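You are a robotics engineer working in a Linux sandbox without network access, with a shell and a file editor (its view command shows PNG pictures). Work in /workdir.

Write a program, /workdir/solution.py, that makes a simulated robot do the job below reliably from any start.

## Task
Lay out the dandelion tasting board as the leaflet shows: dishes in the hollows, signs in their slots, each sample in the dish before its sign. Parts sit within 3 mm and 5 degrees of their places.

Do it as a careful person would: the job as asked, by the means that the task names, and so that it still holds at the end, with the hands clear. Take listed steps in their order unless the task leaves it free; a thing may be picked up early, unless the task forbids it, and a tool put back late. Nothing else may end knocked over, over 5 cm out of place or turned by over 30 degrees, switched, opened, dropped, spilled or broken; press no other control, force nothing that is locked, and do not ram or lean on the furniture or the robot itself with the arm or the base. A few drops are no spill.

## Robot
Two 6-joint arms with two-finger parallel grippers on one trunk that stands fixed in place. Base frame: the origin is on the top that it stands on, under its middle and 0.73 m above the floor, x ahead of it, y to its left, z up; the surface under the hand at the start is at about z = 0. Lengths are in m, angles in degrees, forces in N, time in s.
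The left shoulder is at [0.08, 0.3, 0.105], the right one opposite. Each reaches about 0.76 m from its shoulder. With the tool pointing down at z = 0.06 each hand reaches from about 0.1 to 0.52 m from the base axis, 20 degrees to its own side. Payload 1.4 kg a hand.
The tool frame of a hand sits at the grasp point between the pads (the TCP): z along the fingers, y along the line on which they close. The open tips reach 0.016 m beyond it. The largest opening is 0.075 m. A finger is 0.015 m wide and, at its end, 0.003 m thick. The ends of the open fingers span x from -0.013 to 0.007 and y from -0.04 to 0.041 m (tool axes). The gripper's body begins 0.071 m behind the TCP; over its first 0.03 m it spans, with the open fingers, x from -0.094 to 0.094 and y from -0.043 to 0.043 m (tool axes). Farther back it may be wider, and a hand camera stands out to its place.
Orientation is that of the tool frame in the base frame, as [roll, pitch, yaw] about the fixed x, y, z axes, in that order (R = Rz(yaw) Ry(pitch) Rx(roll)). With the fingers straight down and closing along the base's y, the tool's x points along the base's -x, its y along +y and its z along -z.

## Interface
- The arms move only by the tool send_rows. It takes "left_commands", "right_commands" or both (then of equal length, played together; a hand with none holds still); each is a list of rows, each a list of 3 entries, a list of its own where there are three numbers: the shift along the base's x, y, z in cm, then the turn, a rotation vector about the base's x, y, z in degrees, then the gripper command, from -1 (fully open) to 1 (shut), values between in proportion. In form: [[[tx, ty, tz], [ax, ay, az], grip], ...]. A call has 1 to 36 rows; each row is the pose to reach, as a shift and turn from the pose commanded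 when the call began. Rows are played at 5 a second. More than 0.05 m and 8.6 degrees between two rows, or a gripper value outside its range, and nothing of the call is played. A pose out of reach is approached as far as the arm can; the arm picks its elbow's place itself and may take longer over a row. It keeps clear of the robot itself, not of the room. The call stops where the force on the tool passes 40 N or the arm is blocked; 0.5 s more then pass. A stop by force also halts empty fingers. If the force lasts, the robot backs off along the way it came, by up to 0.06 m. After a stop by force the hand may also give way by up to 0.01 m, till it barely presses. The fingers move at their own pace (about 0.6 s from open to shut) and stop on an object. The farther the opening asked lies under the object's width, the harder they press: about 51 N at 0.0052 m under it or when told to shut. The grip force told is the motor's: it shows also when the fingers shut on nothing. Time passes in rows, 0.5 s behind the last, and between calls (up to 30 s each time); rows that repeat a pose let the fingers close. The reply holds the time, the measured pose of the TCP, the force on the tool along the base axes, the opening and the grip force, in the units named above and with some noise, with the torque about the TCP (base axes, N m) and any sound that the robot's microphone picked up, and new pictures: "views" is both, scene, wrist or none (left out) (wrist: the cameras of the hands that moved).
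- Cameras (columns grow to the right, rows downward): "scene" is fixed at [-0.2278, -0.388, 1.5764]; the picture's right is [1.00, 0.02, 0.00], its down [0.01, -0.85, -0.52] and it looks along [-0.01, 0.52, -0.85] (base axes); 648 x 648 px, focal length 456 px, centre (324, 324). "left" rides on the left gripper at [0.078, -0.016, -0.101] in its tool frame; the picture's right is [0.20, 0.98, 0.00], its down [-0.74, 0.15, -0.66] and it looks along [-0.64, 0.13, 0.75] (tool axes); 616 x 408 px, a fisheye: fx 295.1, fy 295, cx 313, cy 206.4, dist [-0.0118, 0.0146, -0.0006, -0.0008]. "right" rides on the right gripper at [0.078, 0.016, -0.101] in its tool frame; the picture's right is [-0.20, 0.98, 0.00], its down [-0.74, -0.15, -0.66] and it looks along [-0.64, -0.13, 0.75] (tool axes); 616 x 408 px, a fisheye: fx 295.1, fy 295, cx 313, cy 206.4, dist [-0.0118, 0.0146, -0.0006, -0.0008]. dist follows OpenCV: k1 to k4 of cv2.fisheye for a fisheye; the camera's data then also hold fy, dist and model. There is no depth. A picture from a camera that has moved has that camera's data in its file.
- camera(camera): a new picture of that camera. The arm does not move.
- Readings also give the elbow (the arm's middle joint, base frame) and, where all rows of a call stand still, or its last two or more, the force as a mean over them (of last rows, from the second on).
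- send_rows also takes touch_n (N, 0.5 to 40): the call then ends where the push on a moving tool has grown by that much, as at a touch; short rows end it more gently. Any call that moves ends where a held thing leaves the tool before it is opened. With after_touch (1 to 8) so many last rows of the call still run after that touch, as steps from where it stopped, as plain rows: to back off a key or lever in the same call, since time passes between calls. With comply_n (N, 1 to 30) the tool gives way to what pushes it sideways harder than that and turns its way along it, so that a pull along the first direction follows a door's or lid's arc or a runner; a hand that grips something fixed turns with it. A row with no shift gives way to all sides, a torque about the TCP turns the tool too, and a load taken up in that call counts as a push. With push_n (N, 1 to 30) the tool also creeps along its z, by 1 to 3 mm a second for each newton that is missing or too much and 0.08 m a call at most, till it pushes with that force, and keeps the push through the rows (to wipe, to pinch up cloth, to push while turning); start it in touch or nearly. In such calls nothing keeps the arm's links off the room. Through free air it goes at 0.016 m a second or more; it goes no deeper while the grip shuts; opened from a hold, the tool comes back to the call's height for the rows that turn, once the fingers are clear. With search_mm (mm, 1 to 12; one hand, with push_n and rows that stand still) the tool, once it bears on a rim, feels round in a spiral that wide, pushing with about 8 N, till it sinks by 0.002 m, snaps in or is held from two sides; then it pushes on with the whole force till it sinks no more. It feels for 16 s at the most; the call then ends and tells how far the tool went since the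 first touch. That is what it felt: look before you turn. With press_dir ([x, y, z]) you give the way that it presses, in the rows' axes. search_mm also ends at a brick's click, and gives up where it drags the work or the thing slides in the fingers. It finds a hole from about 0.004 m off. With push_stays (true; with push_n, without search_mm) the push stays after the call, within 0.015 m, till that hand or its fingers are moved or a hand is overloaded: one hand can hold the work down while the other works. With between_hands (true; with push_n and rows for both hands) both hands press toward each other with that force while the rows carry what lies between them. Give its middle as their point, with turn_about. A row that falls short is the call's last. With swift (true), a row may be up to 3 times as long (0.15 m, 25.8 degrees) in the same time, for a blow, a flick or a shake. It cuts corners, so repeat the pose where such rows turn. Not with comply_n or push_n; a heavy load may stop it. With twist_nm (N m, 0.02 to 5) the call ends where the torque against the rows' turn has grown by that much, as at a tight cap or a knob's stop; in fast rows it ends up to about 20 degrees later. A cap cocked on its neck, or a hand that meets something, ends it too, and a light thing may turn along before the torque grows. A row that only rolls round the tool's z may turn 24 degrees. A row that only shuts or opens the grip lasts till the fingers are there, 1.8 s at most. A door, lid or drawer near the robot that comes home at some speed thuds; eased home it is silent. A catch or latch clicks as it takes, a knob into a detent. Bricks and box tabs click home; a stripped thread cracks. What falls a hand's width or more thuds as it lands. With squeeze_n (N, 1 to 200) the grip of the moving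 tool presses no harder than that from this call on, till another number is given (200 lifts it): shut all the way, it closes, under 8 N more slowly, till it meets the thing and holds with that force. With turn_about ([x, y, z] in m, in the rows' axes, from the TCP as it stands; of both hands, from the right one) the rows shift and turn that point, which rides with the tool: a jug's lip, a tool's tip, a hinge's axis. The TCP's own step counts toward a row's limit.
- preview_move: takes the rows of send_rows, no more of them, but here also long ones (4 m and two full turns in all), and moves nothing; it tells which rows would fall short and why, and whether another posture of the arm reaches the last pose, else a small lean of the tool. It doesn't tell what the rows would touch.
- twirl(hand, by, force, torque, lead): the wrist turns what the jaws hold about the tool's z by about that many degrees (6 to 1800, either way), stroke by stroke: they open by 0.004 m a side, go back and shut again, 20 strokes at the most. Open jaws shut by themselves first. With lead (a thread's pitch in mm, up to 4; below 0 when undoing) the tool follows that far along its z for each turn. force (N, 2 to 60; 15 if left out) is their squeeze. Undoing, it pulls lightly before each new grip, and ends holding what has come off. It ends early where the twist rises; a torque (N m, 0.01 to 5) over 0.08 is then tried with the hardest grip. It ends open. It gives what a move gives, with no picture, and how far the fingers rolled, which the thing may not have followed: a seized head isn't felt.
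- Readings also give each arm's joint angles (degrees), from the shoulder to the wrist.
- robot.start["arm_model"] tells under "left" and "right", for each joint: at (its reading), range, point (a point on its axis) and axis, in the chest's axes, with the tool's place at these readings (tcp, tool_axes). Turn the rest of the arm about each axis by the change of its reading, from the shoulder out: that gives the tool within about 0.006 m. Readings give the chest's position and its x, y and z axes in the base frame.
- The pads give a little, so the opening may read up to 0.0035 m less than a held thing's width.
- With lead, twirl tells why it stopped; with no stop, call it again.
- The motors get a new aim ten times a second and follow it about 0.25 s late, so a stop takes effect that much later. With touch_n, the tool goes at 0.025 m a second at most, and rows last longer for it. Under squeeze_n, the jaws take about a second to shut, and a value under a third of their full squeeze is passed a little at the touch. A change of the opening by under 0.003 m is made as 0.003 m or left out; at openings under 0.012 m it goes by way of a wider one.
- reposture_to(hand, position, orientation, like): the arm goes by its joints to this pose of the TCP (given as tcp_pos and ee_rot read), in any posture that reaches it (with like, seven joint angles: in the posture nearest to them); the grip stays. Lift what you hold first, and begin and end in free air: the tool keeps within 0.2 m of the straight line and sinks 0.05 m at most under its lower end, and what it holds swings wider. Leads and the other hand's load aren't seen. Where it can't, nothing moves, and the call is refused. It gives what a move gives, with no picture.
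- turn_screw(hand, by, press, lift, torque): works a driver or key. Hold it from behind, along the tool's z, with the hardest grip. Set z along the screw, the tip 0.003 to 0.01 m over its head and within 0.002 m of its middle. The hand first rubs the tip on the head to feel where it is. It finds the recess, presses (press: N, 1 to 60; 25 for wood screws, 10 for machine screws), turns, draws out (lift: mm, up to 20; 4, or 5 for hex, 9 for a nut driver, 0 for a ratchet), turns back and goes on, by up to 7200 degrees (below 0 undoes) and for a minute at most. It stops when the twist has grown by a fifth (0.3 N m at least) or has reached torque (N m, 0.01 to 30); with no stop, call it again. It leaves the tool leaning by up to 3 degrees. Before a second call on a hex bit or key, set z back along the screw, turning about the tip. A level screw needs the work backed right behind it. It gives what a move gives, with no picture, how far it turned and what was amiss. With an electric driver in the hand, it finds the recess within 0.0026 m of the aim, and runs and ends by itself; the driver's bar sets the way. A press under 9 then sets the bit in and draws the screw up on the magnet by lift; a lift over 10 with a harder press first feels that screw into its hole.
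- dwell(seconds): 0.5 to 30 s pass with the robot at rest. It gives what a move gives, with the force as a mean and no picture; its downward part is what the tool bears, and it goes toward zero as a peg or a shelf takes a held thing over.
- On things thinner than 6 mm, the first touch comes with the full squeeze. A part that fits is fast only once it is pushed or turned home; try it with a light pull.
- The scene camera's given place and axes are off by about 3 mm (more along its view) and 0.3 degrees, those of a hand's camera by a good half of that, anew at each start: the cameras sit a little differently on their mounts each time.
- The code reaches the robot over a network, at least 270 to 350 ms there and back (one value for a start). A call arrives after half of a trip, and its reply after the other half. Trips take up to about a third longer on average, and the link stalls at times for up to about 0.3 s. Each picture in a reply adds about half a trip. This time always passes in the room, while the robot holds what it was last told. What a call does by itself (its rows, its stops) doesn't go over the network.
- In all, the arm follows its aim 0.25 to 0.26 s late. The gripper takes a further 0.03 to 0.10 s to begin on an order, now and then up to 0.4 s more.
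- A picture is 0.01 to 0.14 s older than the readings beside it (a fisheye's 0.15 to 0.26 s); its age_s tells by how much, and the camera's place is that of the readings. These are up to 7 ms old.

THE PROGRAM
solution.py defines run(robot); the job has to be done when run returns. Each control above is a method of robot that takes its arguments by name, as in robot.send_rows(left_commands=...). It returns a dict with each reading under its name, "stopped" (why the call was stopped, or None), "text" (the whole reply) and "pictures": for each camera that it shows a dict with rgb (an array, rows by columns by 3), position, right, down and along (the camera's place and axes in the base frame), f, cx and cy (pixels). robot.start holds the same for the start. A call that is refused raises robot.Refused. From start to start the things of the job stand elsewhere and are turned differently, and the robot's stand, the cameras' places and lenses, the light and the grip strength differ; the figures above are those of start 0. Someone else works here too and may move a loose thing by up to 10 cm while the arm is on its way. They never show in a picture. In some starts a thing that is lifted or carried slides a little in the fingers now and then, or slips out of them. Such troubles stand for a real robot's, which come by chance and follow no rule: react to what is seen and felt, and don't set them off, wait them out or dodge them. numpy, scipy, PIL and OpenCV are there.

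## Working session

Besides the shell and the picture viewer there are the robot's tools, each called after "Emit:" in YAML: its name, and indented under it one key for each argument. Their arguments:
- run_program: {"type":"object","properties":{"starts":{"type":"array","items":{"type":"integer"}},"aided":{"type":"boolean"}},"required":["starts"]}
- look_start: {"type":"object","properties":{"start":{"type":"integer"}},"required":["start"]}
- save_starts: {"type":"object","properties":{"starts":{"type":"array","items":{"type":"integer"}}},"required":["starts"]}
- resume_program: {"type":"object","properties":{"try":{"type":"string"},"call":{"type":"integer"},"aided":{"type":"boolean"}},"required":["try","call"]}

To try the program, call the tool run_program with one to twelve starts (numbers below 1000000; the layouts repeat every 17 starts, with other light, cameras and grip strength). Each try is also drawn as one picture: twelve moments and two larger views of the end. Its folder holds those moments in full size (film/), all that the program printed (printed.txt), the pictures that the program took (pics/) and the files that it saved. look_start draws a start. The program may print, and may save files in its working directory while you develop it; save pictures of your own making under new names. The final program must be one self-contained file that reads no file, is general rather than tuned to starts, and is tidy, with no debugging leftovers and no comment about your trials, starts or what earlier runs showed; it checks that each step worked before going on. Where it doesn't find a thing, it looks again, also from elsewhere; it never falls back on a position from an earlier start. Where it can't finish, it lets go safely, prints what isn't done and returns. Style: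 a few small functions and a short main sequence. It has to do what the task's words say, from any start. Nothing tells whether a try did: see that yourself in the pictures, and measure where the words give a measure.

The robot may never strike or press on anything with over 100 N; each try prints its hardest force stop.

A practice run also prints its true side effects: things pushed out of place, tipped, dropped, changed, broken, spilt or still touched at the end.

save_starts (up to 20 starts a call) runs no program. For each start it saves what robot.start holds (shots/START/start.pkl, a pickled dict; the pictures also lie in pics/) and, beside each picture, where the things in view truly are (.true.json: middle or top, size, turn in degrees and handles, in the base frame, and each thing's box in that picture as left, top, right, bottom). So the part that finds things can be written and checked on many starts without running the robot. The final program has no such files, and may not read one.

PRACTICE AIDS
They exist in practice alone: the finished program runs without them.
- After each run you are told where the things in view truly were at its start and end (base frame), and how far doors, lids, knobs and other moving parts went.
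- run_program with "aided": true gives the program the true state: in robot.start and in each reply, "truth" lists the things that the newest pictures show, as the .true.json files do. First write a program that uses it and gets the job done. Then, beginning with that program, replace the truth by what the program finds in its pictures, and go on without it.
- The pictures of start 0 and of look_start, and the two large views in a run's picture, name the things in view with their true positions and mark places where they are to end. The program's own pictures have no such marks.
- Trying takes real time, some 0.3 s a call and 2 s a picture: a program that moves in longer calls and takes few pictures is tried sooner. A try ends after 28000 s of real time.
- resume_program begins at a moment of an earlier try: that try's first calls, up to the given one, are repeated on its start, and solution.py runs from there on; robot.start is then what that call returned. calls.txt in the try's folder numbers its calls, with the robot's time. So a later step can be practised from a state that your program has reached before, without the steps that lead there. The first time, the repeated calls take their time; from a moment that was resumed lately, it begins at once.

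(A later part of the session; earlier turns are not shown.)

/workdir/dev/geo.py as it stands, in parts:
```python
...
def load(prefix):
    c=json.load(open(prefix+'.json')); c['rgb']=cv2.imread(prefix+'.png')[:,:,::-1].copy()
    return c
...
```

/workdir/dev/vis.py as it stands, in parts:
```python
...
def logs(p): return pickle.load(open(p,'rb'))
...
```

View /workdir/dev/m.png

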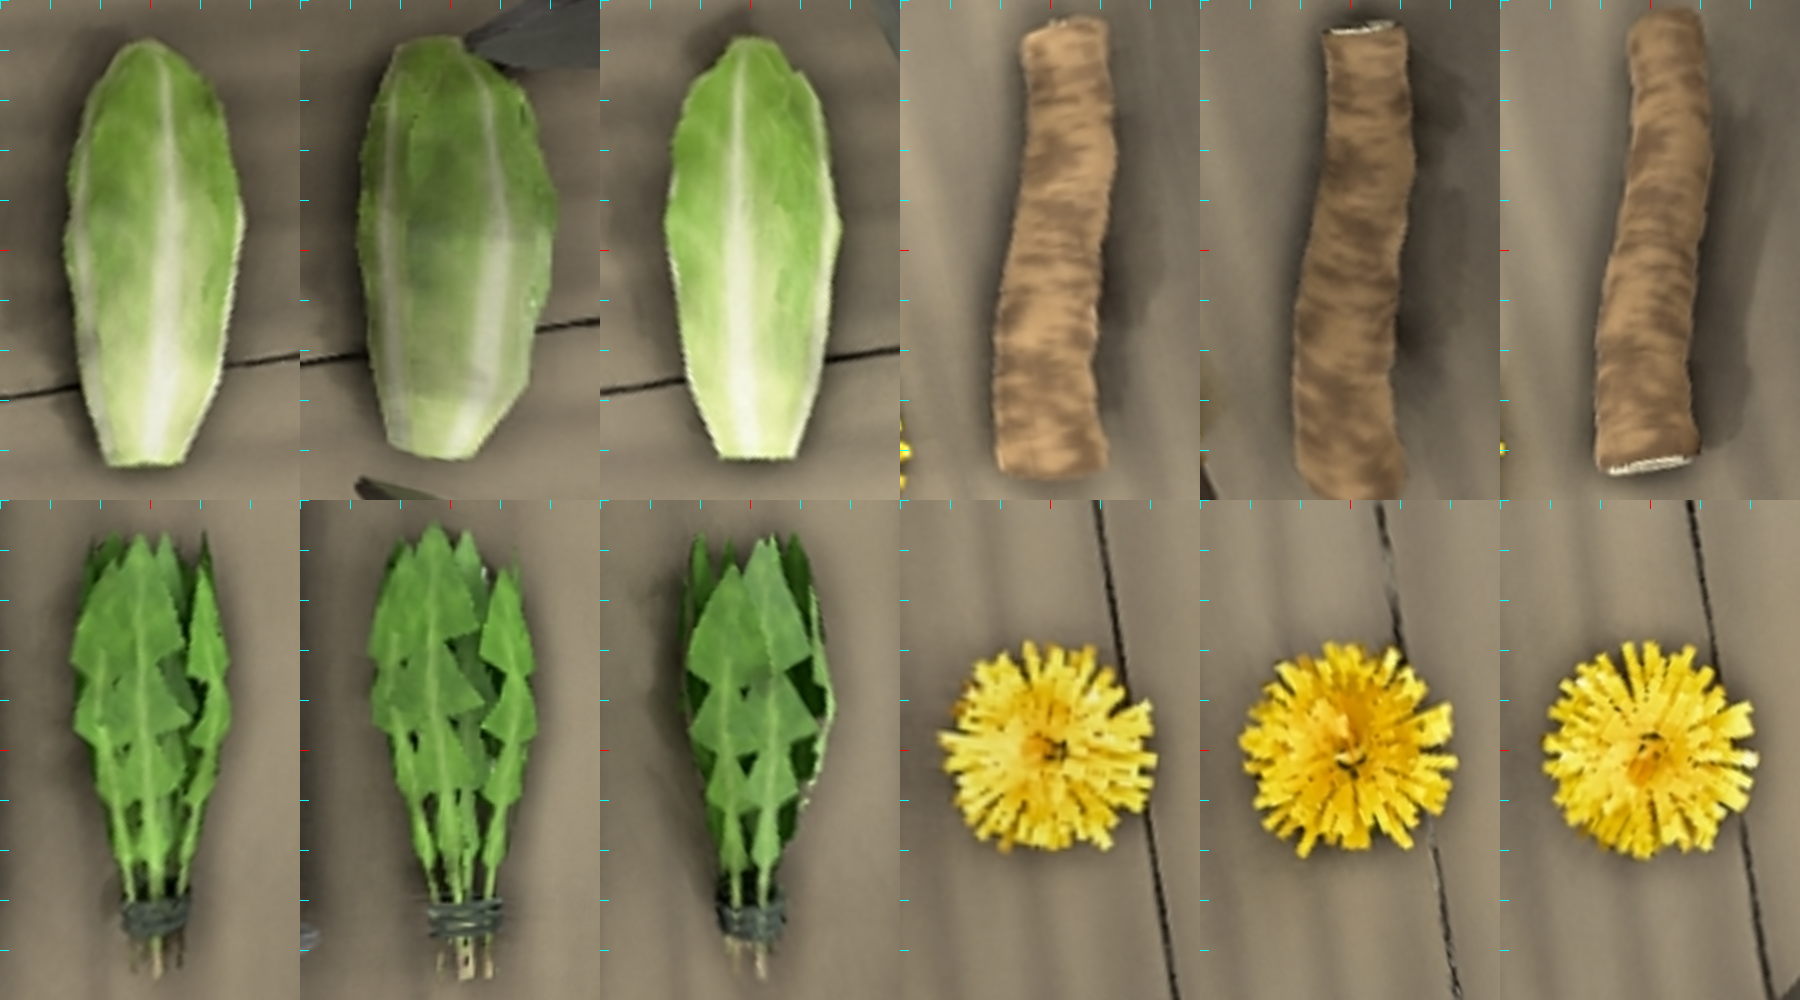

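View /workdir/dev/m2.png

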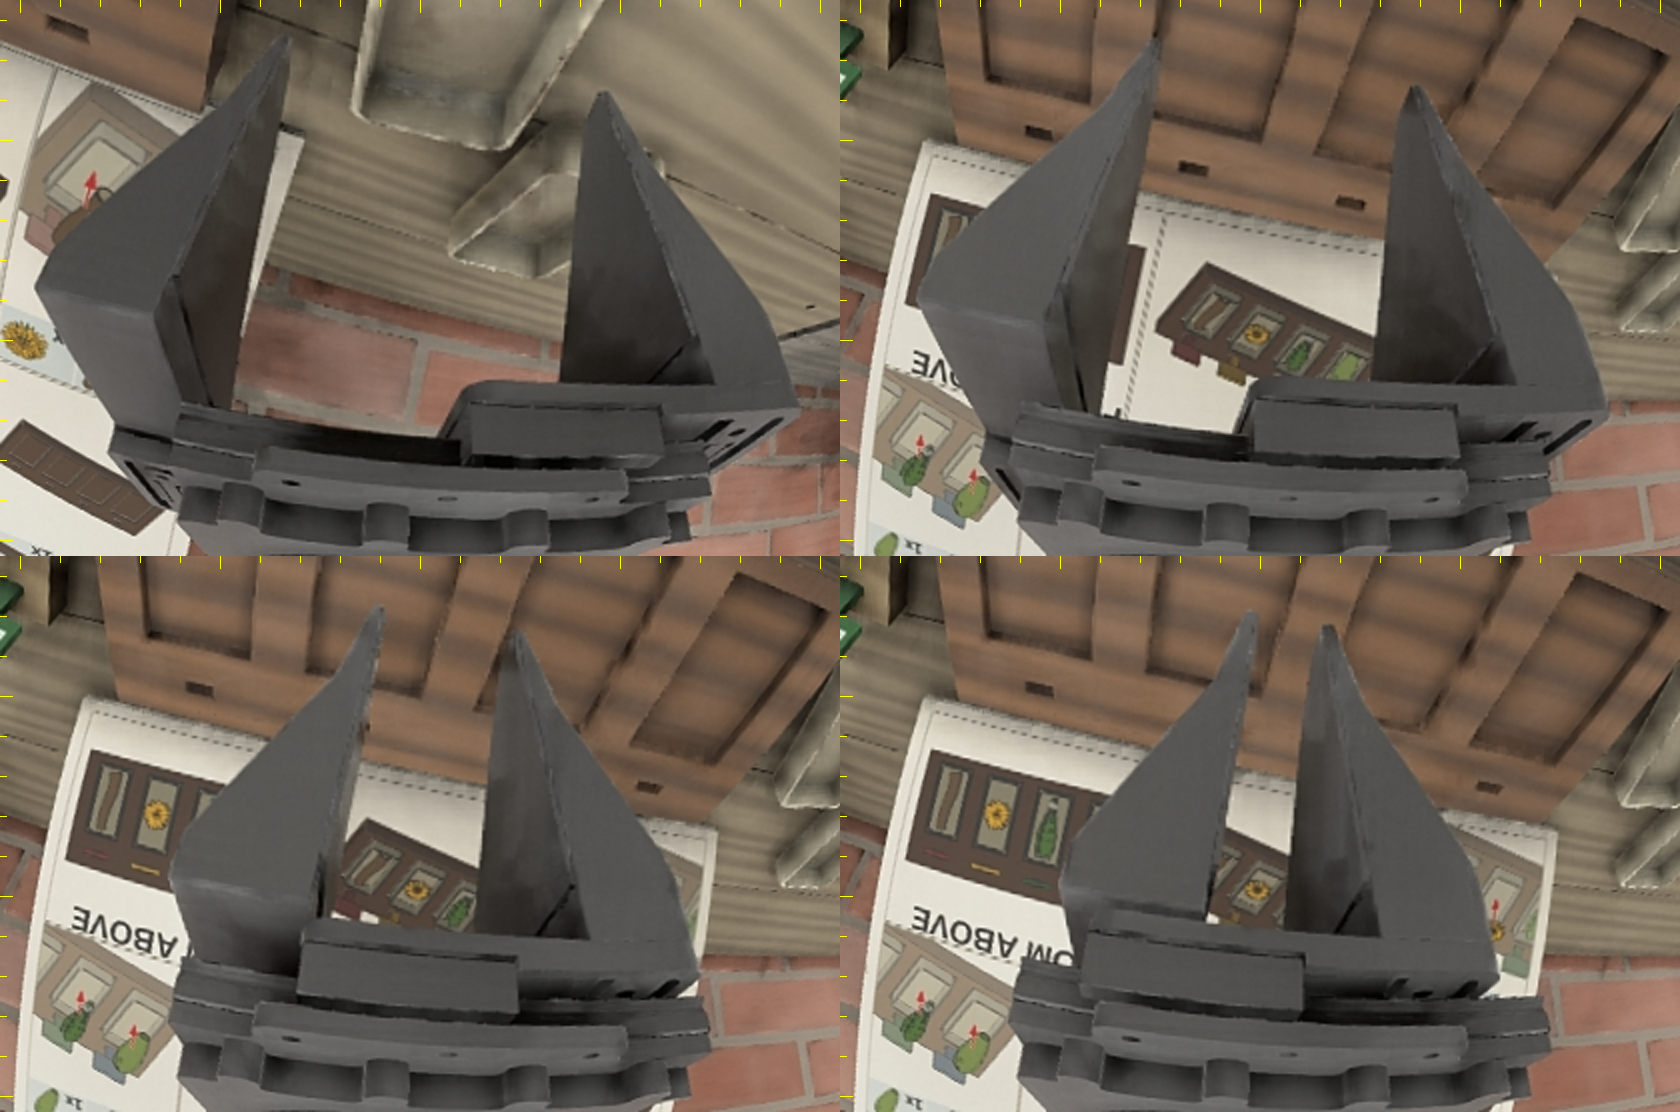

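```bash
cd /workdir; ls; ls dev runs; cat dev/kin.py; cat dev/base0.py
```

```text
dev
pics
runs
shots
solution.py
start0
dev:
all_left0.png
all_left1.png
all_scene0.png
all_scene1.png
base0.py
bfit.py
c1.pkl
c13.pkl
c3.pkl
e1.py
e2.py
e3.py
e4.py
fits.pkl
geo.py
kin.py
m.png
m2.png
mont.py
summ.py
t1.py
t2.py
t3.py
t4.py
t5.py
vis.py

runs:
002_start1
003_start1
004_start0
004_start1
005_start1
005_start3
006_start13
007_start6
import numpy as np
from scipy.spatial.transform import Rotation as Rot
def rx(a): c,s=np.cos(a),np.sin(a); return np.array([[1,0,0],[0,c,-s],[0,s,c]])
def ry(a): c,s=np.cos(a),np.sin(a); return np.array([[c,0,s],[0,1,0],[-s,0,c]])
def rz(a): c,s=np.cos(a),np.sin(a); return np.array([[c,-s,0],[s,c,0],[0,0,1]])
def T_(R=np.eye(3),p=(0,0,0)):
    T=np.eye(4); T[:3,:3]=R; T[:3,3]=p; return T
rad=np.radians
BASE=np.array([0.06,0.3,0.105]); SH=0.02; L1=0.264; L2=np.hypot(0.245,0.06); A2=np.arctan2(0.06,0.245); L3=0.0741; TIP=np.array([0.044,0,0.1661])
LIM=rad([[-148,173],[-88,118],[2,175],[-88,88],[2,178],[-118,118]])
def frames(q):
    F=[T_(rz(-q[0]),BASE)]
    F.append(F[-1]@T_(ry(q[1]),(SH,0,0)))
    F.append(F[-1]@T_(ry(q[2]),(0,0,L1)))
    F.append(F[-1]@T_(ry(q[3]),(-0.06,0,0.245)))
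    F.append(F[-1]@T_(rx(np.pi/2-q[4]),(0,0,L3)))
    F.append(F[-1]@T_(rz(-q[5])))
    F.append(F[-1]@T_(p=TIP))
    return F
def fk(q): return frames(q)[-1]
def ik(T):
    R=T[:3,:3]; W=T[:3,3]-R@TIP-BASE
    az=np.arctan2(W[1],W[0]); M=rz(-az)@R
    pitch=np.arctan2(M[0,2],M[2,2])%(2*np.pi); side=-np.arcsin(M[1,2]); roll=np.arctan2(M[1,0],M[1,1])
    r=np.hypot(W[0],W[1])-SH-L3*np.sin(pitch); z=W[2]-L3*np.cos(pitch)
    c=(r*r+z*z-L1*L1-L2*L2)/(2*L1*L2)
    if abs(c)>1: return None
    e=np.arccos(c); s=np.arctan2(r,z)-np.arctan2(L2*np.sin(e),L1+L2*np.cos(e))
    return np.array([-az,s,e+A2,pitch-s-e-A2,np.pi/2-side,-roll])
def ok(T,margin=4,emin=30):
    q=ik(T)
    return q is not None and np.all(q>LIM[:,0]+rad(margin)) and np.all(q<LIM[:,1]-rad(margin)) and q[2]>rad(emin)
def tool(p,yaw=0,pitch=0,roll=0):
    return T_(rz(rad(yaw))@rx(rad(roll))@ry(np.pi-rad(pitch)),p)
def reading(r,h='left'):
    return T_(Rot.from_euler('xyz',r[h+'_ee_rot'],degrees=True).as_matrix(),r[h+'_tcp_pos'])
import pickle
class Arm:
    def __init__(s, robot, hand='left'):
        s.robot=robot; s.r=robot.start; s.h=hand; s.cmd=reading(s.r,hand); s.grip=-1; s.log=[]
    def play(s, Ts, **kw):
        while Ts:
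            part,Ts=Ts[:36],Ts[36:]
            rows=[[[float(v) for v in (T[:3,3]-s.cmd[:3,3])*100], [float(v) for v in Rot.from_matrix(T[:3,:3]@s.cmd[:3,:3].T).as_rotvec(degrees=True)], s.grip] for T in part]
            k=dict(kw)
            if Ts: k.pop('views',None)
            s.r=s.robot.send_rows(**{s.h+'_commands':rows},**k)
            s.cmd=part[-1]
            s.log.append(dict(cmd=part,r=s.r,grip=s.grip))
            if s.r['stopped'] or 'out of reach' in s.r['text']: print(len(s.log),s.r['stopped'],[l for l in s.r['text'].split('\n') if 'reach' in l])
        return s.r
    def line(s,T,step=0.025,ang=6):
        d=T[:3,3]-s.cmd[:3,3]; w=Rot.from_matrix(T[:3,:3]@s.cmd[:3,:3].T).as_rotvec()
        n=int(max(np.linalg.norm(d)/step,np.linalg.norm(w)/rad(ang)))+1
        return [T_(Rot.from_rotvec(w*k/n).as_matrix()@s.cmd[:3,:3],s.cmd[:3,3]+d*k/n) for k in range(1,n+1)]
    def go(s,T,hold=2,**kw):
        return s.play(s.line(T)+[T]*hold,**kw)
    def jgo(s,T,hold=2,**kw):
        q0,q1=ik(s.cmd),ik(T); n=int(np.abs(q1-q0).max()/rad(4))+1
        while True:
            Ts=[s.cmd]+[fk(q0+(q1-q0)*k/n) for k in range(1,n+1)]
            if all(np.linalg.norm(a[:3,3]-b[:3,3])<0.035 and Rot.from_matrix(a[:3,:3].T@b[:3,:3]).magnitude()<rad(8) for a,b in zip(Ts,Ts[1:])): break
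            n+=1
        return s.play(Ts[1:]+[T]*hold,**kw)
    def save(s,name='log.pkl'):
        pickle.dump(dict(start=s.robot.start,log=s.log),open(name,'wb'))
```

```bash
cd /workdir; cat dev/vis.py; cat dev/bfit.py; cat dev/t5.py; cat dev/geo.py | head -80
```

```text
import cv2, pickle
from kin import *
np.set_printoptions(precision=3,suppress=True,linewidth=170)
inv=np.linalg.inv
def app(T,P): return np.asarray(P)@T[:3,:3].T+T[:3,3]
def camT(c): 
    R=Rot.from_matrix(np.array([c['right'],c['down'],c['along']]).T).as_matrix()
    return T_(R,c['position'])
def px(c,q):
    r=np.hypot(q[...,0],q[...,1]); th=np.arctan2(r,q[...,2]); k=c['dist']; t=th*th
    s=th*(1+t*(k[0]+t*(k[1]+t*(k[2]+t*k[3]))))/np.maximum(r,1e-9)
    return np.stack([c['f']*q[...,0]*s+c['cx'],c['fy']*q[...,1]*s+c['cy']],-1)
def ray(c,uv):
    uv=np.asarray(uv,float); m=np.stack([(uv[...,0]-c['cx'])/c['f'],(uv[...,1]-c['cy'])/c['fy']],-1); d=np.linalg.norm(m,axis=-1); th=d.copy(); k=c['dist']
    for _ in range(5):
        t=th*th; th=d/(1+t*(k[0]+t*(k[1]+t*(k[2]+t*k[3]))))
    return np.concatenate([m*(np.sin(th)/np.maximum(d,1e-9))[...,None],np.cos(th)[...,None]],-1)
def ortho(c,CO,x0,x1,y0,y1,z,res):
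    "rows: x from x1 down to x0; cols: y from y1 to y0"
    X,Y=np.meshgrid(np.arange(x1,x0,-res),np.arange(y1,y0,-res),indexing='ij')
    m=px(c,app(CO,np.stack([X,Y,np.full_like(X,z)],-1))).astype(np.float32)
    return cv2.remap(c['rgb'],m[...,0],m[...,1],cv2.INTER_CUBIC)
def logs(p): return pickle.load(open(p,'rb'))
def ex(d): return T_(Rot.from_rotvec(d[3:]).as_matrix(),d[:3])
def lg(T): return np.r_[T[:3,3],Rot.from_matrix(T[:3,:3]).as_rotvec()]
from vis import *
from scipy.ndimage import gaussian_filter1d
def prep(c):
    if 'lum' in c: return c
    f=cv2.GaussianBlur(c['rgb'].astype(np.float32),(0,0),0.7)+4
    c['lum']=np.log(f.mean(-1)); c['red']=np.log(f[...,0]/f[...,1])
    m=np.zeros(f.shape[:2],np.uint8); cv2.circle(m,(313,206),316,1,-1)
    for poly in ([(238,144),(226,144),(196,180),(112,250),(100,275),(140,350),(140,408),(450,408),(452,365),(497,336),(480,280),(396,170),(382,170),(365,320),(320,322),(308,342),(212,332)],): cv2.fillPoly(m,[np.array(poly)],0)
    m[:2]=0; m[-2:]=0; m[:,:2]=0; m[:,-2:]=0
    c['free']=m; return c
def seg(a,b,n_in,step,trim=0.002):
    a,b=np.array(a,float),np.array(b,float); L=np.linalg.norm(b-a); t=(b-a)/L; n=max(int((L-2*trim)/step)+1,2)
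    P=a+t*np.linspace(trim,L-trim,n)[:,None]
    return np.hstack([P,np.tile(t,(n,1)),np.tile(n_in,(n,1))])
def rect(cx,cy,hx,hy,z,step):
    return [seg((cx+s*hx,cy-hy,z),(cx+s*hx,cy+hy,z),(-s,0,0),step) for s in (-1,1)]+[seg((cx-hx,cy+s*hy,z),(cx+hx,cy+s*hy,z),(0,-s,0),step) for s in (-1,1)]
G=dict(hx=-0.018,hl=0.053,hw=0.027,sx=0.062,sl=0.004,sw=0.008)
def board_model(eye):
    out=[]
    for k,e in enumerate(rect(0,0,0.085,0.17,0,0.006)):
        if (eye-e[0,:3])@e[0,6:]<0: e[:,2]=-0.026
        out.append(('red',1,e,f'o{k}'))
    for y in (-0.12,-0.04,0.04,0.12):
        out+=[('lum',-1,e,f'h{k}') for k,e in enumerate(rect(G['hx'],y,G['hl'],G['hw'],0,0.005))]
        out+=[('lum',-1,e,f's{k}') for k,e in enumerate(rect(G['sx'],y,G['sl'],G['sw'],0,0.002))]
    return out
def samp(im,uv): 
    return cv2.remap(im,uv[...,0].astype(np.float32),uv[...,1].astype(np.float32),cv2.INTER_LINEAR)
def measure(c,CO,model,rng):
    res=[]
    for ch,pol,E,tag in model:
        q=app(CO,E[:,:3]); u=px(c,q); t=px(c,q+1e-4*E[:,3:6]@CO[:3,:3].T)-u; w=px(c,q+1e-4*E[:,6:9]@CO[:3,:3].T)-u
        n=np.stack([-t[:,1],t[:,0]],1); n/=np.linalg.norm(n,axis=1)[:,None]; n*=np.sign((n*w).sum(1))[:,None]
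        s=np.arange(-rng-2,rng+2.01,0.5); g=u[:,None]+s[None,:,None]*n[:,None]
        prof=samp(c[ch],g); free=samp(c['free'].astype(np.float32),g)>0.99
        d=pol*(prof[:,4:]-prof[:,:-4]); d[~(free[:,4:]&free[:,:-4])]=0; s=s[2:-2]
        d=gaussian_filter1d(d,0.8,axis=0)
        k=np.clip(np.argmax(d*np.exp(-0.5*(s/(rng*0.8))**2),1),1,len(s)-2); i=np.arange(len(k))
        a,b,e=d[i,k-1],d[i,k],d[i,k+1]; off=s[k]+0.25*np.clip((a-e)/np.minimum(a-2*b+e,-1e-6),-2,2)
        good=(b>(0.03 if ch=='red' else 0.06))&free[:,len(s)//2+2]
        res.append((E[good,:3],(u+off[:,None]*n)[good],n[good],np.minimum(b[good]/(0.1 if ch=='red' else 0.25),1),[tag]*good.sum(),E[good,6:9]))
    return [np.concatenate([r[i] for r in res]) for i in range(6)]
def solve(c,CO,P,U,N,W,scale,prior=None):
    for it in range(5):
        f=lambda T:((px(c,app(T,P))-U)*N).sum(1)
        r=f(CO); J=np.stack([(f(CO@ex(np.eye(6)[k]*1e-5))-r)/1e-5 for k in range(6)],1)
        w=W/(1+(r/scale)**2)**2
        H=J.T@(J*w[:,None])
        CO=CO@ex(-np.linalg.solve(H+np.diag([1e5]*3+[1e3]*3),J.T@(w*r)))
    return CO,r,H
def fit(c,CO,rngs=(24,16,10,6,4,3,2)):
    prep(c)
    for rng in rngs:
        P,U,N,W,tag,NI=measure(c,CO,board_model(inv(CO)[:3,3]),rng)
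        CO,r,H=solve(c,CO,P,U,N,W,max(rng*0.6,1.2))
    return CO,r,H,(P,U,N,W,tag,NI)
def draw(c,CO,model,sc=2,col=(0,255,0),im=None):
    if im is None: im=cv2.resize(c['rgb'],None,fx=sc,fy=sc,interpolation=cv2.INTER_CUBIC)
    for m in model:
        for u in px(c,app(CO,m[2][:,:3])): cv2.circle(im,tuple(int(v) for v in np.round((u+0.5)*sc-0.5)),1,col,-1)
    return im
from bfit import *
from scipy.optimize import least_squares
G.update(hw=0.0273,sl=0.0035,sw=0.0075,sx=0.0616)
def calib(path,B,name):
    D=logs(path); L=[e for e in D['log'] if 'left' in e['r']['pictures']]
    cs=[e['r']['pictures']['left'] for e in L]
    X=np.mean([inv(reading(e['r']))@camT(c) for e,c in zip(L,cs)],0); X[:3,:3]=Rot.from_matrix(X[:3,:3]).as_matrix()
    qs=[ik(camT(c)@inv(X)) for c in cs]; lag=[np.sign(ik(e['cmd'][-1])-ik(e['cmd'][0]))[0] for e in L]
    x0=np.zeros(19); x0[3]=rad(3.5); x0[6]=-rad(.18); x0[13]=0.017
    sig=np.r_[rad([.01,.5,.7,1.5,.7,1]),rad(.02),[.002]*3,rad([.3,.3,.3]),.01,.01,.003,rad([.3,.5,.3])]
    cam=lambda x,i: ex(x[13:19])@fk(qs[i]+x[:6]+np.eye(6)[0]*x[6]*lag[i])@ex(x[7:13])@X
    x=x0.copy()
    for rn in ((16,10,6,4,3,2),(8,6,4,3,2),(4,3,2)):
        M=[]
        for i,c in enumerate(cs):
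            try: CO,r,H,m=fit(c,inv(cam(x,i))@B,rn)
            except Exception: continue
            if (np.abs(r)<1).sum()>170: M.append((i,CO,np.linalg.cholesky(inv(inv(H/10)+np.diag([4e-4**2]*3+[rad(.15)**2]*3))).T))
        x=least_squares(lambda x:np.r_[np.ravel([W@lg(inv(CO)@inv(cam(x,i))@B) for i,CO,W in M]),(x-x0)/sig],x,loss='soft_l1',x_scale=sig).x
    print(len(M),np.degrees(x[:7]),x[7:10]*1000,x[13:16]*1000,np.degrees(x[16:]))
    out=[]
    for i,c in enumerate(cs):
        c={k:v for k,v in c.items() if k not in('lum','red','free')}; c['T']=cam(x,i); c['opening']=L[i]['r']['left_opening']; c['X']=X; out.append(c)
    pickle.dump(dict(pics=out,truth=D['start']['truth']),open(name,'wb'))
calib('../runs/006_start13/log.pkl',T_(rz(rad(0)),(0.426,0.321,0.026)),'c13.pkl')
calib('../runs/005_start1/log.pkl',T_(rz(rad(4)),(0.428,0.309,0.026)),'c1.pkl')
calib('../runs/005_start3/log.pkl',T_(rz(rad(-4)),(0.362,0.366,0.026)),'c3.pkl')
import json, numpy as np, cv2
def load(prefix):
    c=json.load(open(prefix+'.json')); c['rgb']=cv2.imread(prefix+'.png')[:,:,::-1].copy()
    return c
def proj(c,P):
    R=np.array([c['right'],c['down'],c['along']]); q=(np.asarray(P)-c['position'])@R.T
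    r=np.hypot(q[...,0],q[...,1]); th=np.arctan2(r,q[...,2]); k=c['dist']
    td=th*(1+k[0]*th**2+k[1]*th**4+k[2]*th**6+k[3]*th**8)
    s=td/np.maximum(r,1e-9)
    return np.stack([c['f']*q[...,0]*s+c['cx'],c['fy']*q[...,1]*s+c['cy']],-1)
def plane(c,o,u,v,nu,nv):
    g=np.array(o)+np.arange(nu)[None,:,None]*np.array(u)+np.arange(nv)[:,None,None]*np.array(v)
    m=proj(c,g).astype(np.float32)
    return cv2.remap(c['rgb'],m[...,0],m[...,1],cv2.INTER_CUBIC)
```

View /workdir/start0/pics/000_left.png

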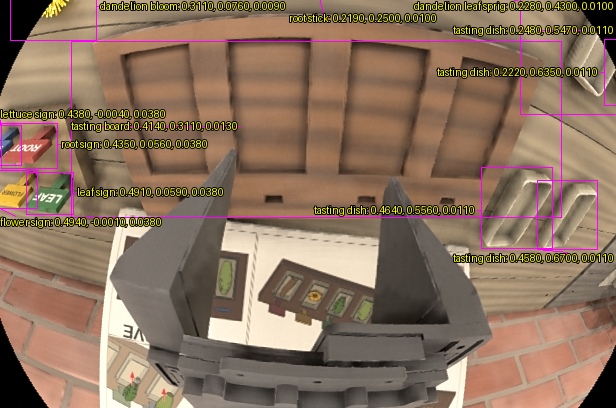

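View /workdir/start0/pics/000_scene.png

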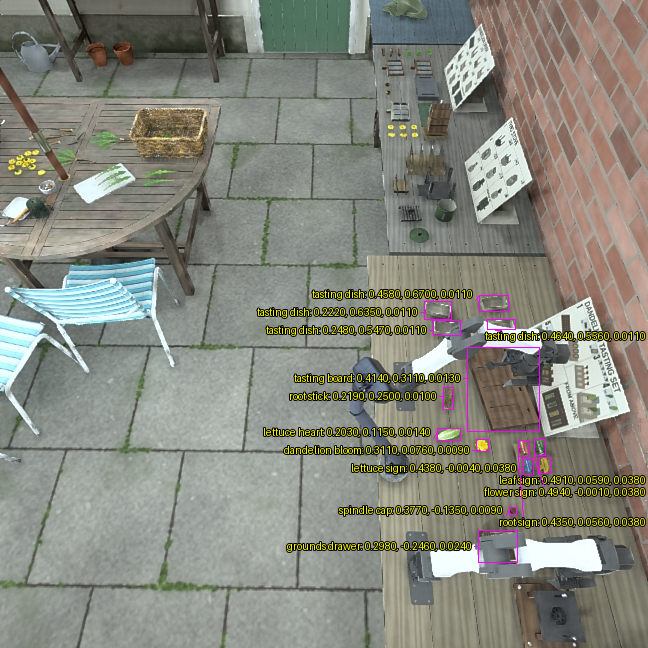

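```bash
cd /workdir; cat dev/summ.py; cat dev/t3.py; cat dev/e3.py; ls shots/0 shots/0/pics runs/006_start13 | head -40; python3 -c "
import json
print(json.dumps(json.load(open('shots/0/pics/000_scene.true.json')))[:3500])"
```

```text
import pickle, json, numpy as np, cv2
for s in range(17):
    d=pickle.load(open(f'shots/{s}/start.pkl','rb'))
    t=json.load(open(f'shots/{s}/pics/000_scene.true.json'))
    print('==',s,'scene',d['pictures']['scene']['position'],d['pictures']['scene']['f'],d['pictures']['scene']['rgb'].shape, 'L',d['left_tcp_pos'],d['left_ee_rot'], d['pictures']['left']['f'])
    for th in sorted(t['things'],key=lambda a:a['name']):
        if s>0 and th['name'] in('mill hopper','grounds drawer','spindle cap') and s>2: continue
        print('   ',th['name'].ljust(22),th['centre'],th['yaw'], th['size'] if s<2 else '')
from kin import *
import json
def rngs(v):
    return '-' if not v else f'{v[0]}..{v[-1]}'
for s in range(17):
    t={a['name']:a for a in json.load(open(f'../shots/{s}/pics/000_left.true.json'))['things']}
    b=t['tasting board']; B=T_(rz(rad(b['yaw']+90)),b['centre'][:2]+[0]); out=[]
    for n,y in (('root',-.12),('flower',-.04),('leaf',.04),('lettuce',.12)):
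        th=t[n+' sign']; S=T_(rz(rad(th['yaw']+90)),th['centre'][:2]+[0]); D=B@T_(p=(0.0615,y,0)); r=[]
        for da,off in ((0,0),(-90,0.012),(90,0.0)):
            r.append(rngs([k for k in range(-20,52,2) if all(ok(P@tool((0,off,z),da,k),4,26) for P in (S,D) for z in (0.06,0.088))]))
        out.append(n+' '+' '.join(x.ljust(7) for x in r))
    print(str(s).ljust(2),'|'.join(out))
def run(robot):
    a=Arm(robot)
    tr={t['name']:t for t in robot.start['truth']}
    T=tool((0.36,0.3,0.125),0,5)
    a.r=robot.reposture_to(hand='left',position=[float(v) for v in T[:3,3]],orientation=[float(v) for v in Rot.from_matrix(T[:3,:3]).as_euler('xyz',degrees=True)])
    a.cmd=T
    def at(t): return T_(rz(rad(t['yaw']+90)),t['centre'][:2]+[0])
    def go(T,**k):
        if ok(T): a.jgo(T,views='wrist')
        else: print('skip',T[:3,3])
    S=at(tr['root sign'])
    for p,yaw,k in (((0,-0.03,0.10),0,15),((-0.04,-0.03,0.09),0,30),((-0.03,0.0,0.10),-45,20),((0,0,0.10),-90,25),((0.056,0,0.10),-90,25),((0,-0.03,0.10),45,10),((0,-0.03,0.12),-90,-15)):
        go(S@tool(p,yaw,k))
    for n in ('lettuce heart','dandelion bloom','root stick','dandelion leaf sprig'):
        p=np.array(tr[n]['centre'][:2]+[0.09]); az=np.degrees(np.arctan2(p[1]-0.3,p[0]-0.06))
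        go(tool(p,az,0)); p[2]=0.055
        go(tool(p,az-60,0)); go(tool(p,az,10)); go(tool(p,az+70,0)); p[2]=0.09; go(tool(p,az+70,-10))
    D=[t for t in robot.start['truth'] if t['name']=='tasting dish']
    for t in (D[0],D[2]):
        go(at(t)@tool((0,0,0.10),0,0)); go(at(t)@tool((0,0,0.05),0,0)); go(at(t)@tool((0,0,0.05),0,20)); go(at(t)@tool((0,0,0.08),70,0))
    T=tool((0.36,0.3,0.125),0,5); go(T)
    for g in (-0.6,-0.2,0.2,0.6,1):
        a.grip=g; a.play([T]*5,views='wrist')
    a.grip=-1
    go(tool((0.3,-0.0,0.13),0,5))
    a.save()
    R=Arm(robot,'right'); R.r=a.r
    R.go(tool((0.33,-0.25,0.15),20,12)); R.go(tool((0.3,-0.2,0.15),90,30),views='wrist')
    go(tool((0.3,-0.0,0.13),-90,5)); R.play([R.cmd],views='wrist')
    R.save('right.pkl')
runs/006_start13:
calls.txt
film
film.png
log.pkl
pics
printed.txt
right.pkl
solution.py

shots/0:
pics
start.pkl

shots/0/pics:
000_left.json
000_left.png
000_left.true.json
000_right.json
000_right.png
000_right.true.json
000_scene.json
000_scene.png
000_scene.true.json
{"time_s": 0.0, "things": [{"name": "tasting board", "centre": [0.414, 0.311, 0.013], "size": [0.34, 0.17, 0.026], "yaw": -81.0, "tilt": 0, "foot_top_z": [0.0, 0.026], "box": [467, 347, 539, 431]}, {"name": "tasting dish", "centre": [0.248, 0.547, 0.011], "size": [0.052, 0.104, 0.022], "yaw": -97.0, "tilt": 0, "foot_top_z": [0.0, 0.022], "box": [433, 320, 460, 335]}, {"name": "lettuce sign", "centre": [0.438, -0.004, 0.038], "size": [0.046, 0.006, 0.064], "yaw": -87.0, "tilt": 0, "foot_top_z": [0.006, 0.07], "box": [523, 458, 533, 474]}, {"name": "lettuce heart", "centre": [0.203, 0.115, 0.014], "size": [0.084, 0.036, 0.028], "yaw": 19.0, "tilt": 0, "foot_top_z": [0.0, 0.028], "box": [437, 428, 460, 440]}, {"name": "tasting dish", "centre": [0.222, 0.635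, 0.011], "size": [0.052, 0.104, 0.022], "yaw": -105.0, "tilt": 0, "foot_top_z": [0.0, 0.022], "box": [424, 301, 451, 319]}, {"name": "leaf sign", "centre": [0.491, 0.059, 0.038], "size": [0.046, 0.006, 0.064], "yaw": -87.0, "tilt": 0, "foot_top_z": [0.006, 0.07], "box": [534, 439, 545, 455]}, {"name": "dandelion leaf sprig", "centre": [0.228, 0.43, 0.01], "size": [0.089, 0.032, 0.02], "yaw": -89.0, "tilt": 0, "foot_top_z": [0.0, 0.02]}, {"name": "tasting dish", "centre": [0.464, 0.556, 0.011], "size": [0.052, 0.104, 0.022], "yaw": -83.0, "tilt": 0, "foot_top_z": [0.0, 0.022], "box": [487, 319, 515, 329]}, {"name": "flower sign", "centre": [0.494, -0.001, 0.038], "size": [0.046, 0.006, 0.064], "yaw": -87.0, "tilt": 0, "foot_top_z": [0.006, 0.07], "box": [539, 457, 550, 473]}, {"name": "dandelion bloom", "centre": [0.311, 0.076, 0.009], "size": [0.04, 0.04, 0.019], "yaw": -68.0, "tilt": 0, "foot_top_z": [0.0, 0.019], "box": [476, 439, 488, 451]}, {"name": "tasting dish", "centre": [0.458, 0.67, 0.011], "size": [0.052, 0.104, 0.022], "yaw": -79.0, "tilt": 0, "foot_top_z": [0.0, 0.022], "box": [479, 295, 508, 311]}, {"name": "root sign", "centre": [0.435, 0.056, 0.038], "size": [0.046, 0.006, 0.064], "yaw": -87.0, "tilt": 0, "foot_top_z": [0.006, 0.07], "box": [518, 440, 528, 456]}, {"name": "root stick", "centre": [0.219, 0.25, 0.01], "size": [0.086, 0.023, 0.02], "yaw": 72.0, "tilt": 0, "foot_top_z": [0.0, 0.02], "box": [443, 387, 453, 409]}, {"name": "mill hopper", "centre": [0.452, -0.255, 0.023], "size": [0.06, 0.058, 0.046], "yaw": -90.0, "tilt": 0, "foot_top_z": [0.0, 0.046]}, {"name": "grounds drawer", "centre": [0.298, -0.246, 0.024], "size": [0.1, 0.118, 0.048], "yaw": -86.0, "tilt": 0, "foot_top_z": [0.0, 0.048], "box": [478, 530, 517, 562]}, {"name": "spindle cap",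 "centre": [0.377, -0.135, 0.009], "size": [0.018, 0.018, 0.017], "yaw": -90.0, "tilt": 0, "foot_top_z": [0.0, 0.017], "box": [509, 507, 516, 514]}]}
```

```bash
cd /workdir; cat > dev/lay.py <<'E'
import json,pickle,glob,numpy as np
def truth(s):
    out={}
    for cam in ('scene','left','right'):
        for t in json.load(open(f'/workdir/shots/{s}/pics/000_{cam}.true.json'))['things']:
            out[(t['name'],tuple(t['centre']))]=t
    return list(out.values())
if __name__=='__main__':
  for s in range(17):
    T=truth(s); f=lambda t:f"({t['centre'][0]*100:.0f},{t['centre'][1]*100:.0f},{((t['yaw']+(0 if any(k in t['name'] for k in ('heart','stick','sprig','bloom')) else 90)+180)%360-180):.0f})"
    g=lambda k:' '.join(f(t) for t in T if k in t['name'])
    print(s,'B',g('board'),'D',g('dish'),'S',g('root sign'),'let',g('heart'),'spr',g('sprig'),'blo',g('bloom'),'root',g('stick'))
E
python3 dev/lay.py; cd dev; python3 -c "
from vis import *
P=logs('c13.pkl')['pics']
ids=[0,3,7,12,17,22,27,28,34]
ims=[P[i]['rgb'] for i in ids]
im=np.vstack([np.hstack(ims[k:k+3]) for k in (0,3,6)])
cv2.imwrite('m.png',im[:,:,::-1])"
```

```text
0 B (41,31,9) D (25,55,-7) (22,64,-15) (46,56,7) (46,67,11) S (44,6,3) let (20,12,19) spr (23,43,-89) blo (31,8,-68) root (22,25,72)
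1 B (43,31,4) D (28,55,-1) (25,65,-4) (41,55,19) (55,60,5) S (43,8,-9) let (33,2,-19) spr (26,37,-108) blo (24,12,-116) root (28,21,95)
2 B (42,21,-1) D (19,44,-25) (29,56,10) (40,44,-7) (44,55,-34) S (45,-3,-10) let (17,2,33) spr (27,28,-107) blo (27,7,-85) root (21,16,69)
3 B (36,37,-4) D (23,60,-6) (17,70,32) (40,60,0) (43,68,10) S (37,11,16) let (26,3,-35) spr (18,39,-57) blo (13,16,-86) root (20,23,82)
4 B (39,37,-4) D (20,56,-13) (28,68,-33) (45,60,-9) (43,72,-2) S (39,9,-8) let (22,8,-4) spr (24,46,-77) blo (23,16,-114) root (22,31,113)
5 B (36,36,-2) D (19,60,-6) (20,70,10) (39,59,8) (40,69,-33) S (45,12,-22) let (34,5,-1) spr (16,42,-117) blo (34,11,-88) root (23,34,89)
6 B (40,33,-5) D (22,56,-3) (25,65,17) (45,55,2) (42,65,-12) S (39,8,11) let (16,6,-6) spr (23,39,-55) blo (25,13,-113) root (22,24,101)
7 B (39,33,1) D (22,53,-18) (24,66,6) (43,55,-3) (40,67,2) S (41,8,25) let (21,6,-6) spr (21,36,-55) blo (29,5,-64) root (25,18,101)
8 B (34,17,-2) D (25,40,4) (20,51,-15) (37,40,-3) (35,51,8) S (44,-5,-5) let (15,-12,-42) spr (14,22,-88) blo (29,-7,-93) root (20,6,86)
9 B (41,31,-4) D (26,54,0) (25,64,-34) (46,53,6) (43,63,-4) S (43,3,33) let  spr (24,42,-105) blo (36,3,-111) root (25,29,51)
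10 B (39,37,-4) D (29,61,0) (30,69,-15) (42,59,3) (47,71,20) S (40,8,-2) let (18,13,-36) spr (23,45,-55) blo (31,8,-102) root (23,32,90)
11 B (40,36,-2) D (31,60,8) (30,71,-38) (43,59,-2) (55,67,4) S (41,9,25) let (24,4,-12) spr (24,46,-120) blo (18,16,-73) root (25,25,88)
12 B (38,22,-1) D (19,43,37) (30,53,7) (42,44,0) (45,52,-7) S (47,-6,20) let (16,4,19) spr (25,28,-94) blo (28,-0,-57) root (21,16,103)
13 B (43,32,0) D (20,53,-26) (27,63,6) (43,55,12) (52,63,4) S (40,10,-12) let (24,3,-8) spr (30,46,-93) blo (23,20,-99) root (29,22,73)
14 B (39,36,1) D (23,60,21) (30,70,-10) (51,61,-1) (38,62,-8) S (39,9,5) let  spr (24,46,-85) blo (30,11,-129) root (23,34,114)
15 B (39,38,0) D (18,56,6) (29,66,-16) (46,61,7) (52,71,32) S (41,8,20) let (29,4,26) spr (19,42,-52) blo (28,12,-122) root (26,32,83)
16 B (40,32,-3) D (28,55,7) (28,66,-4) (48,55,5) (47,66,-5) S (39,10,0) let  spr (24,41,-79) blo (32,9,-106) root (24,28,72)
```

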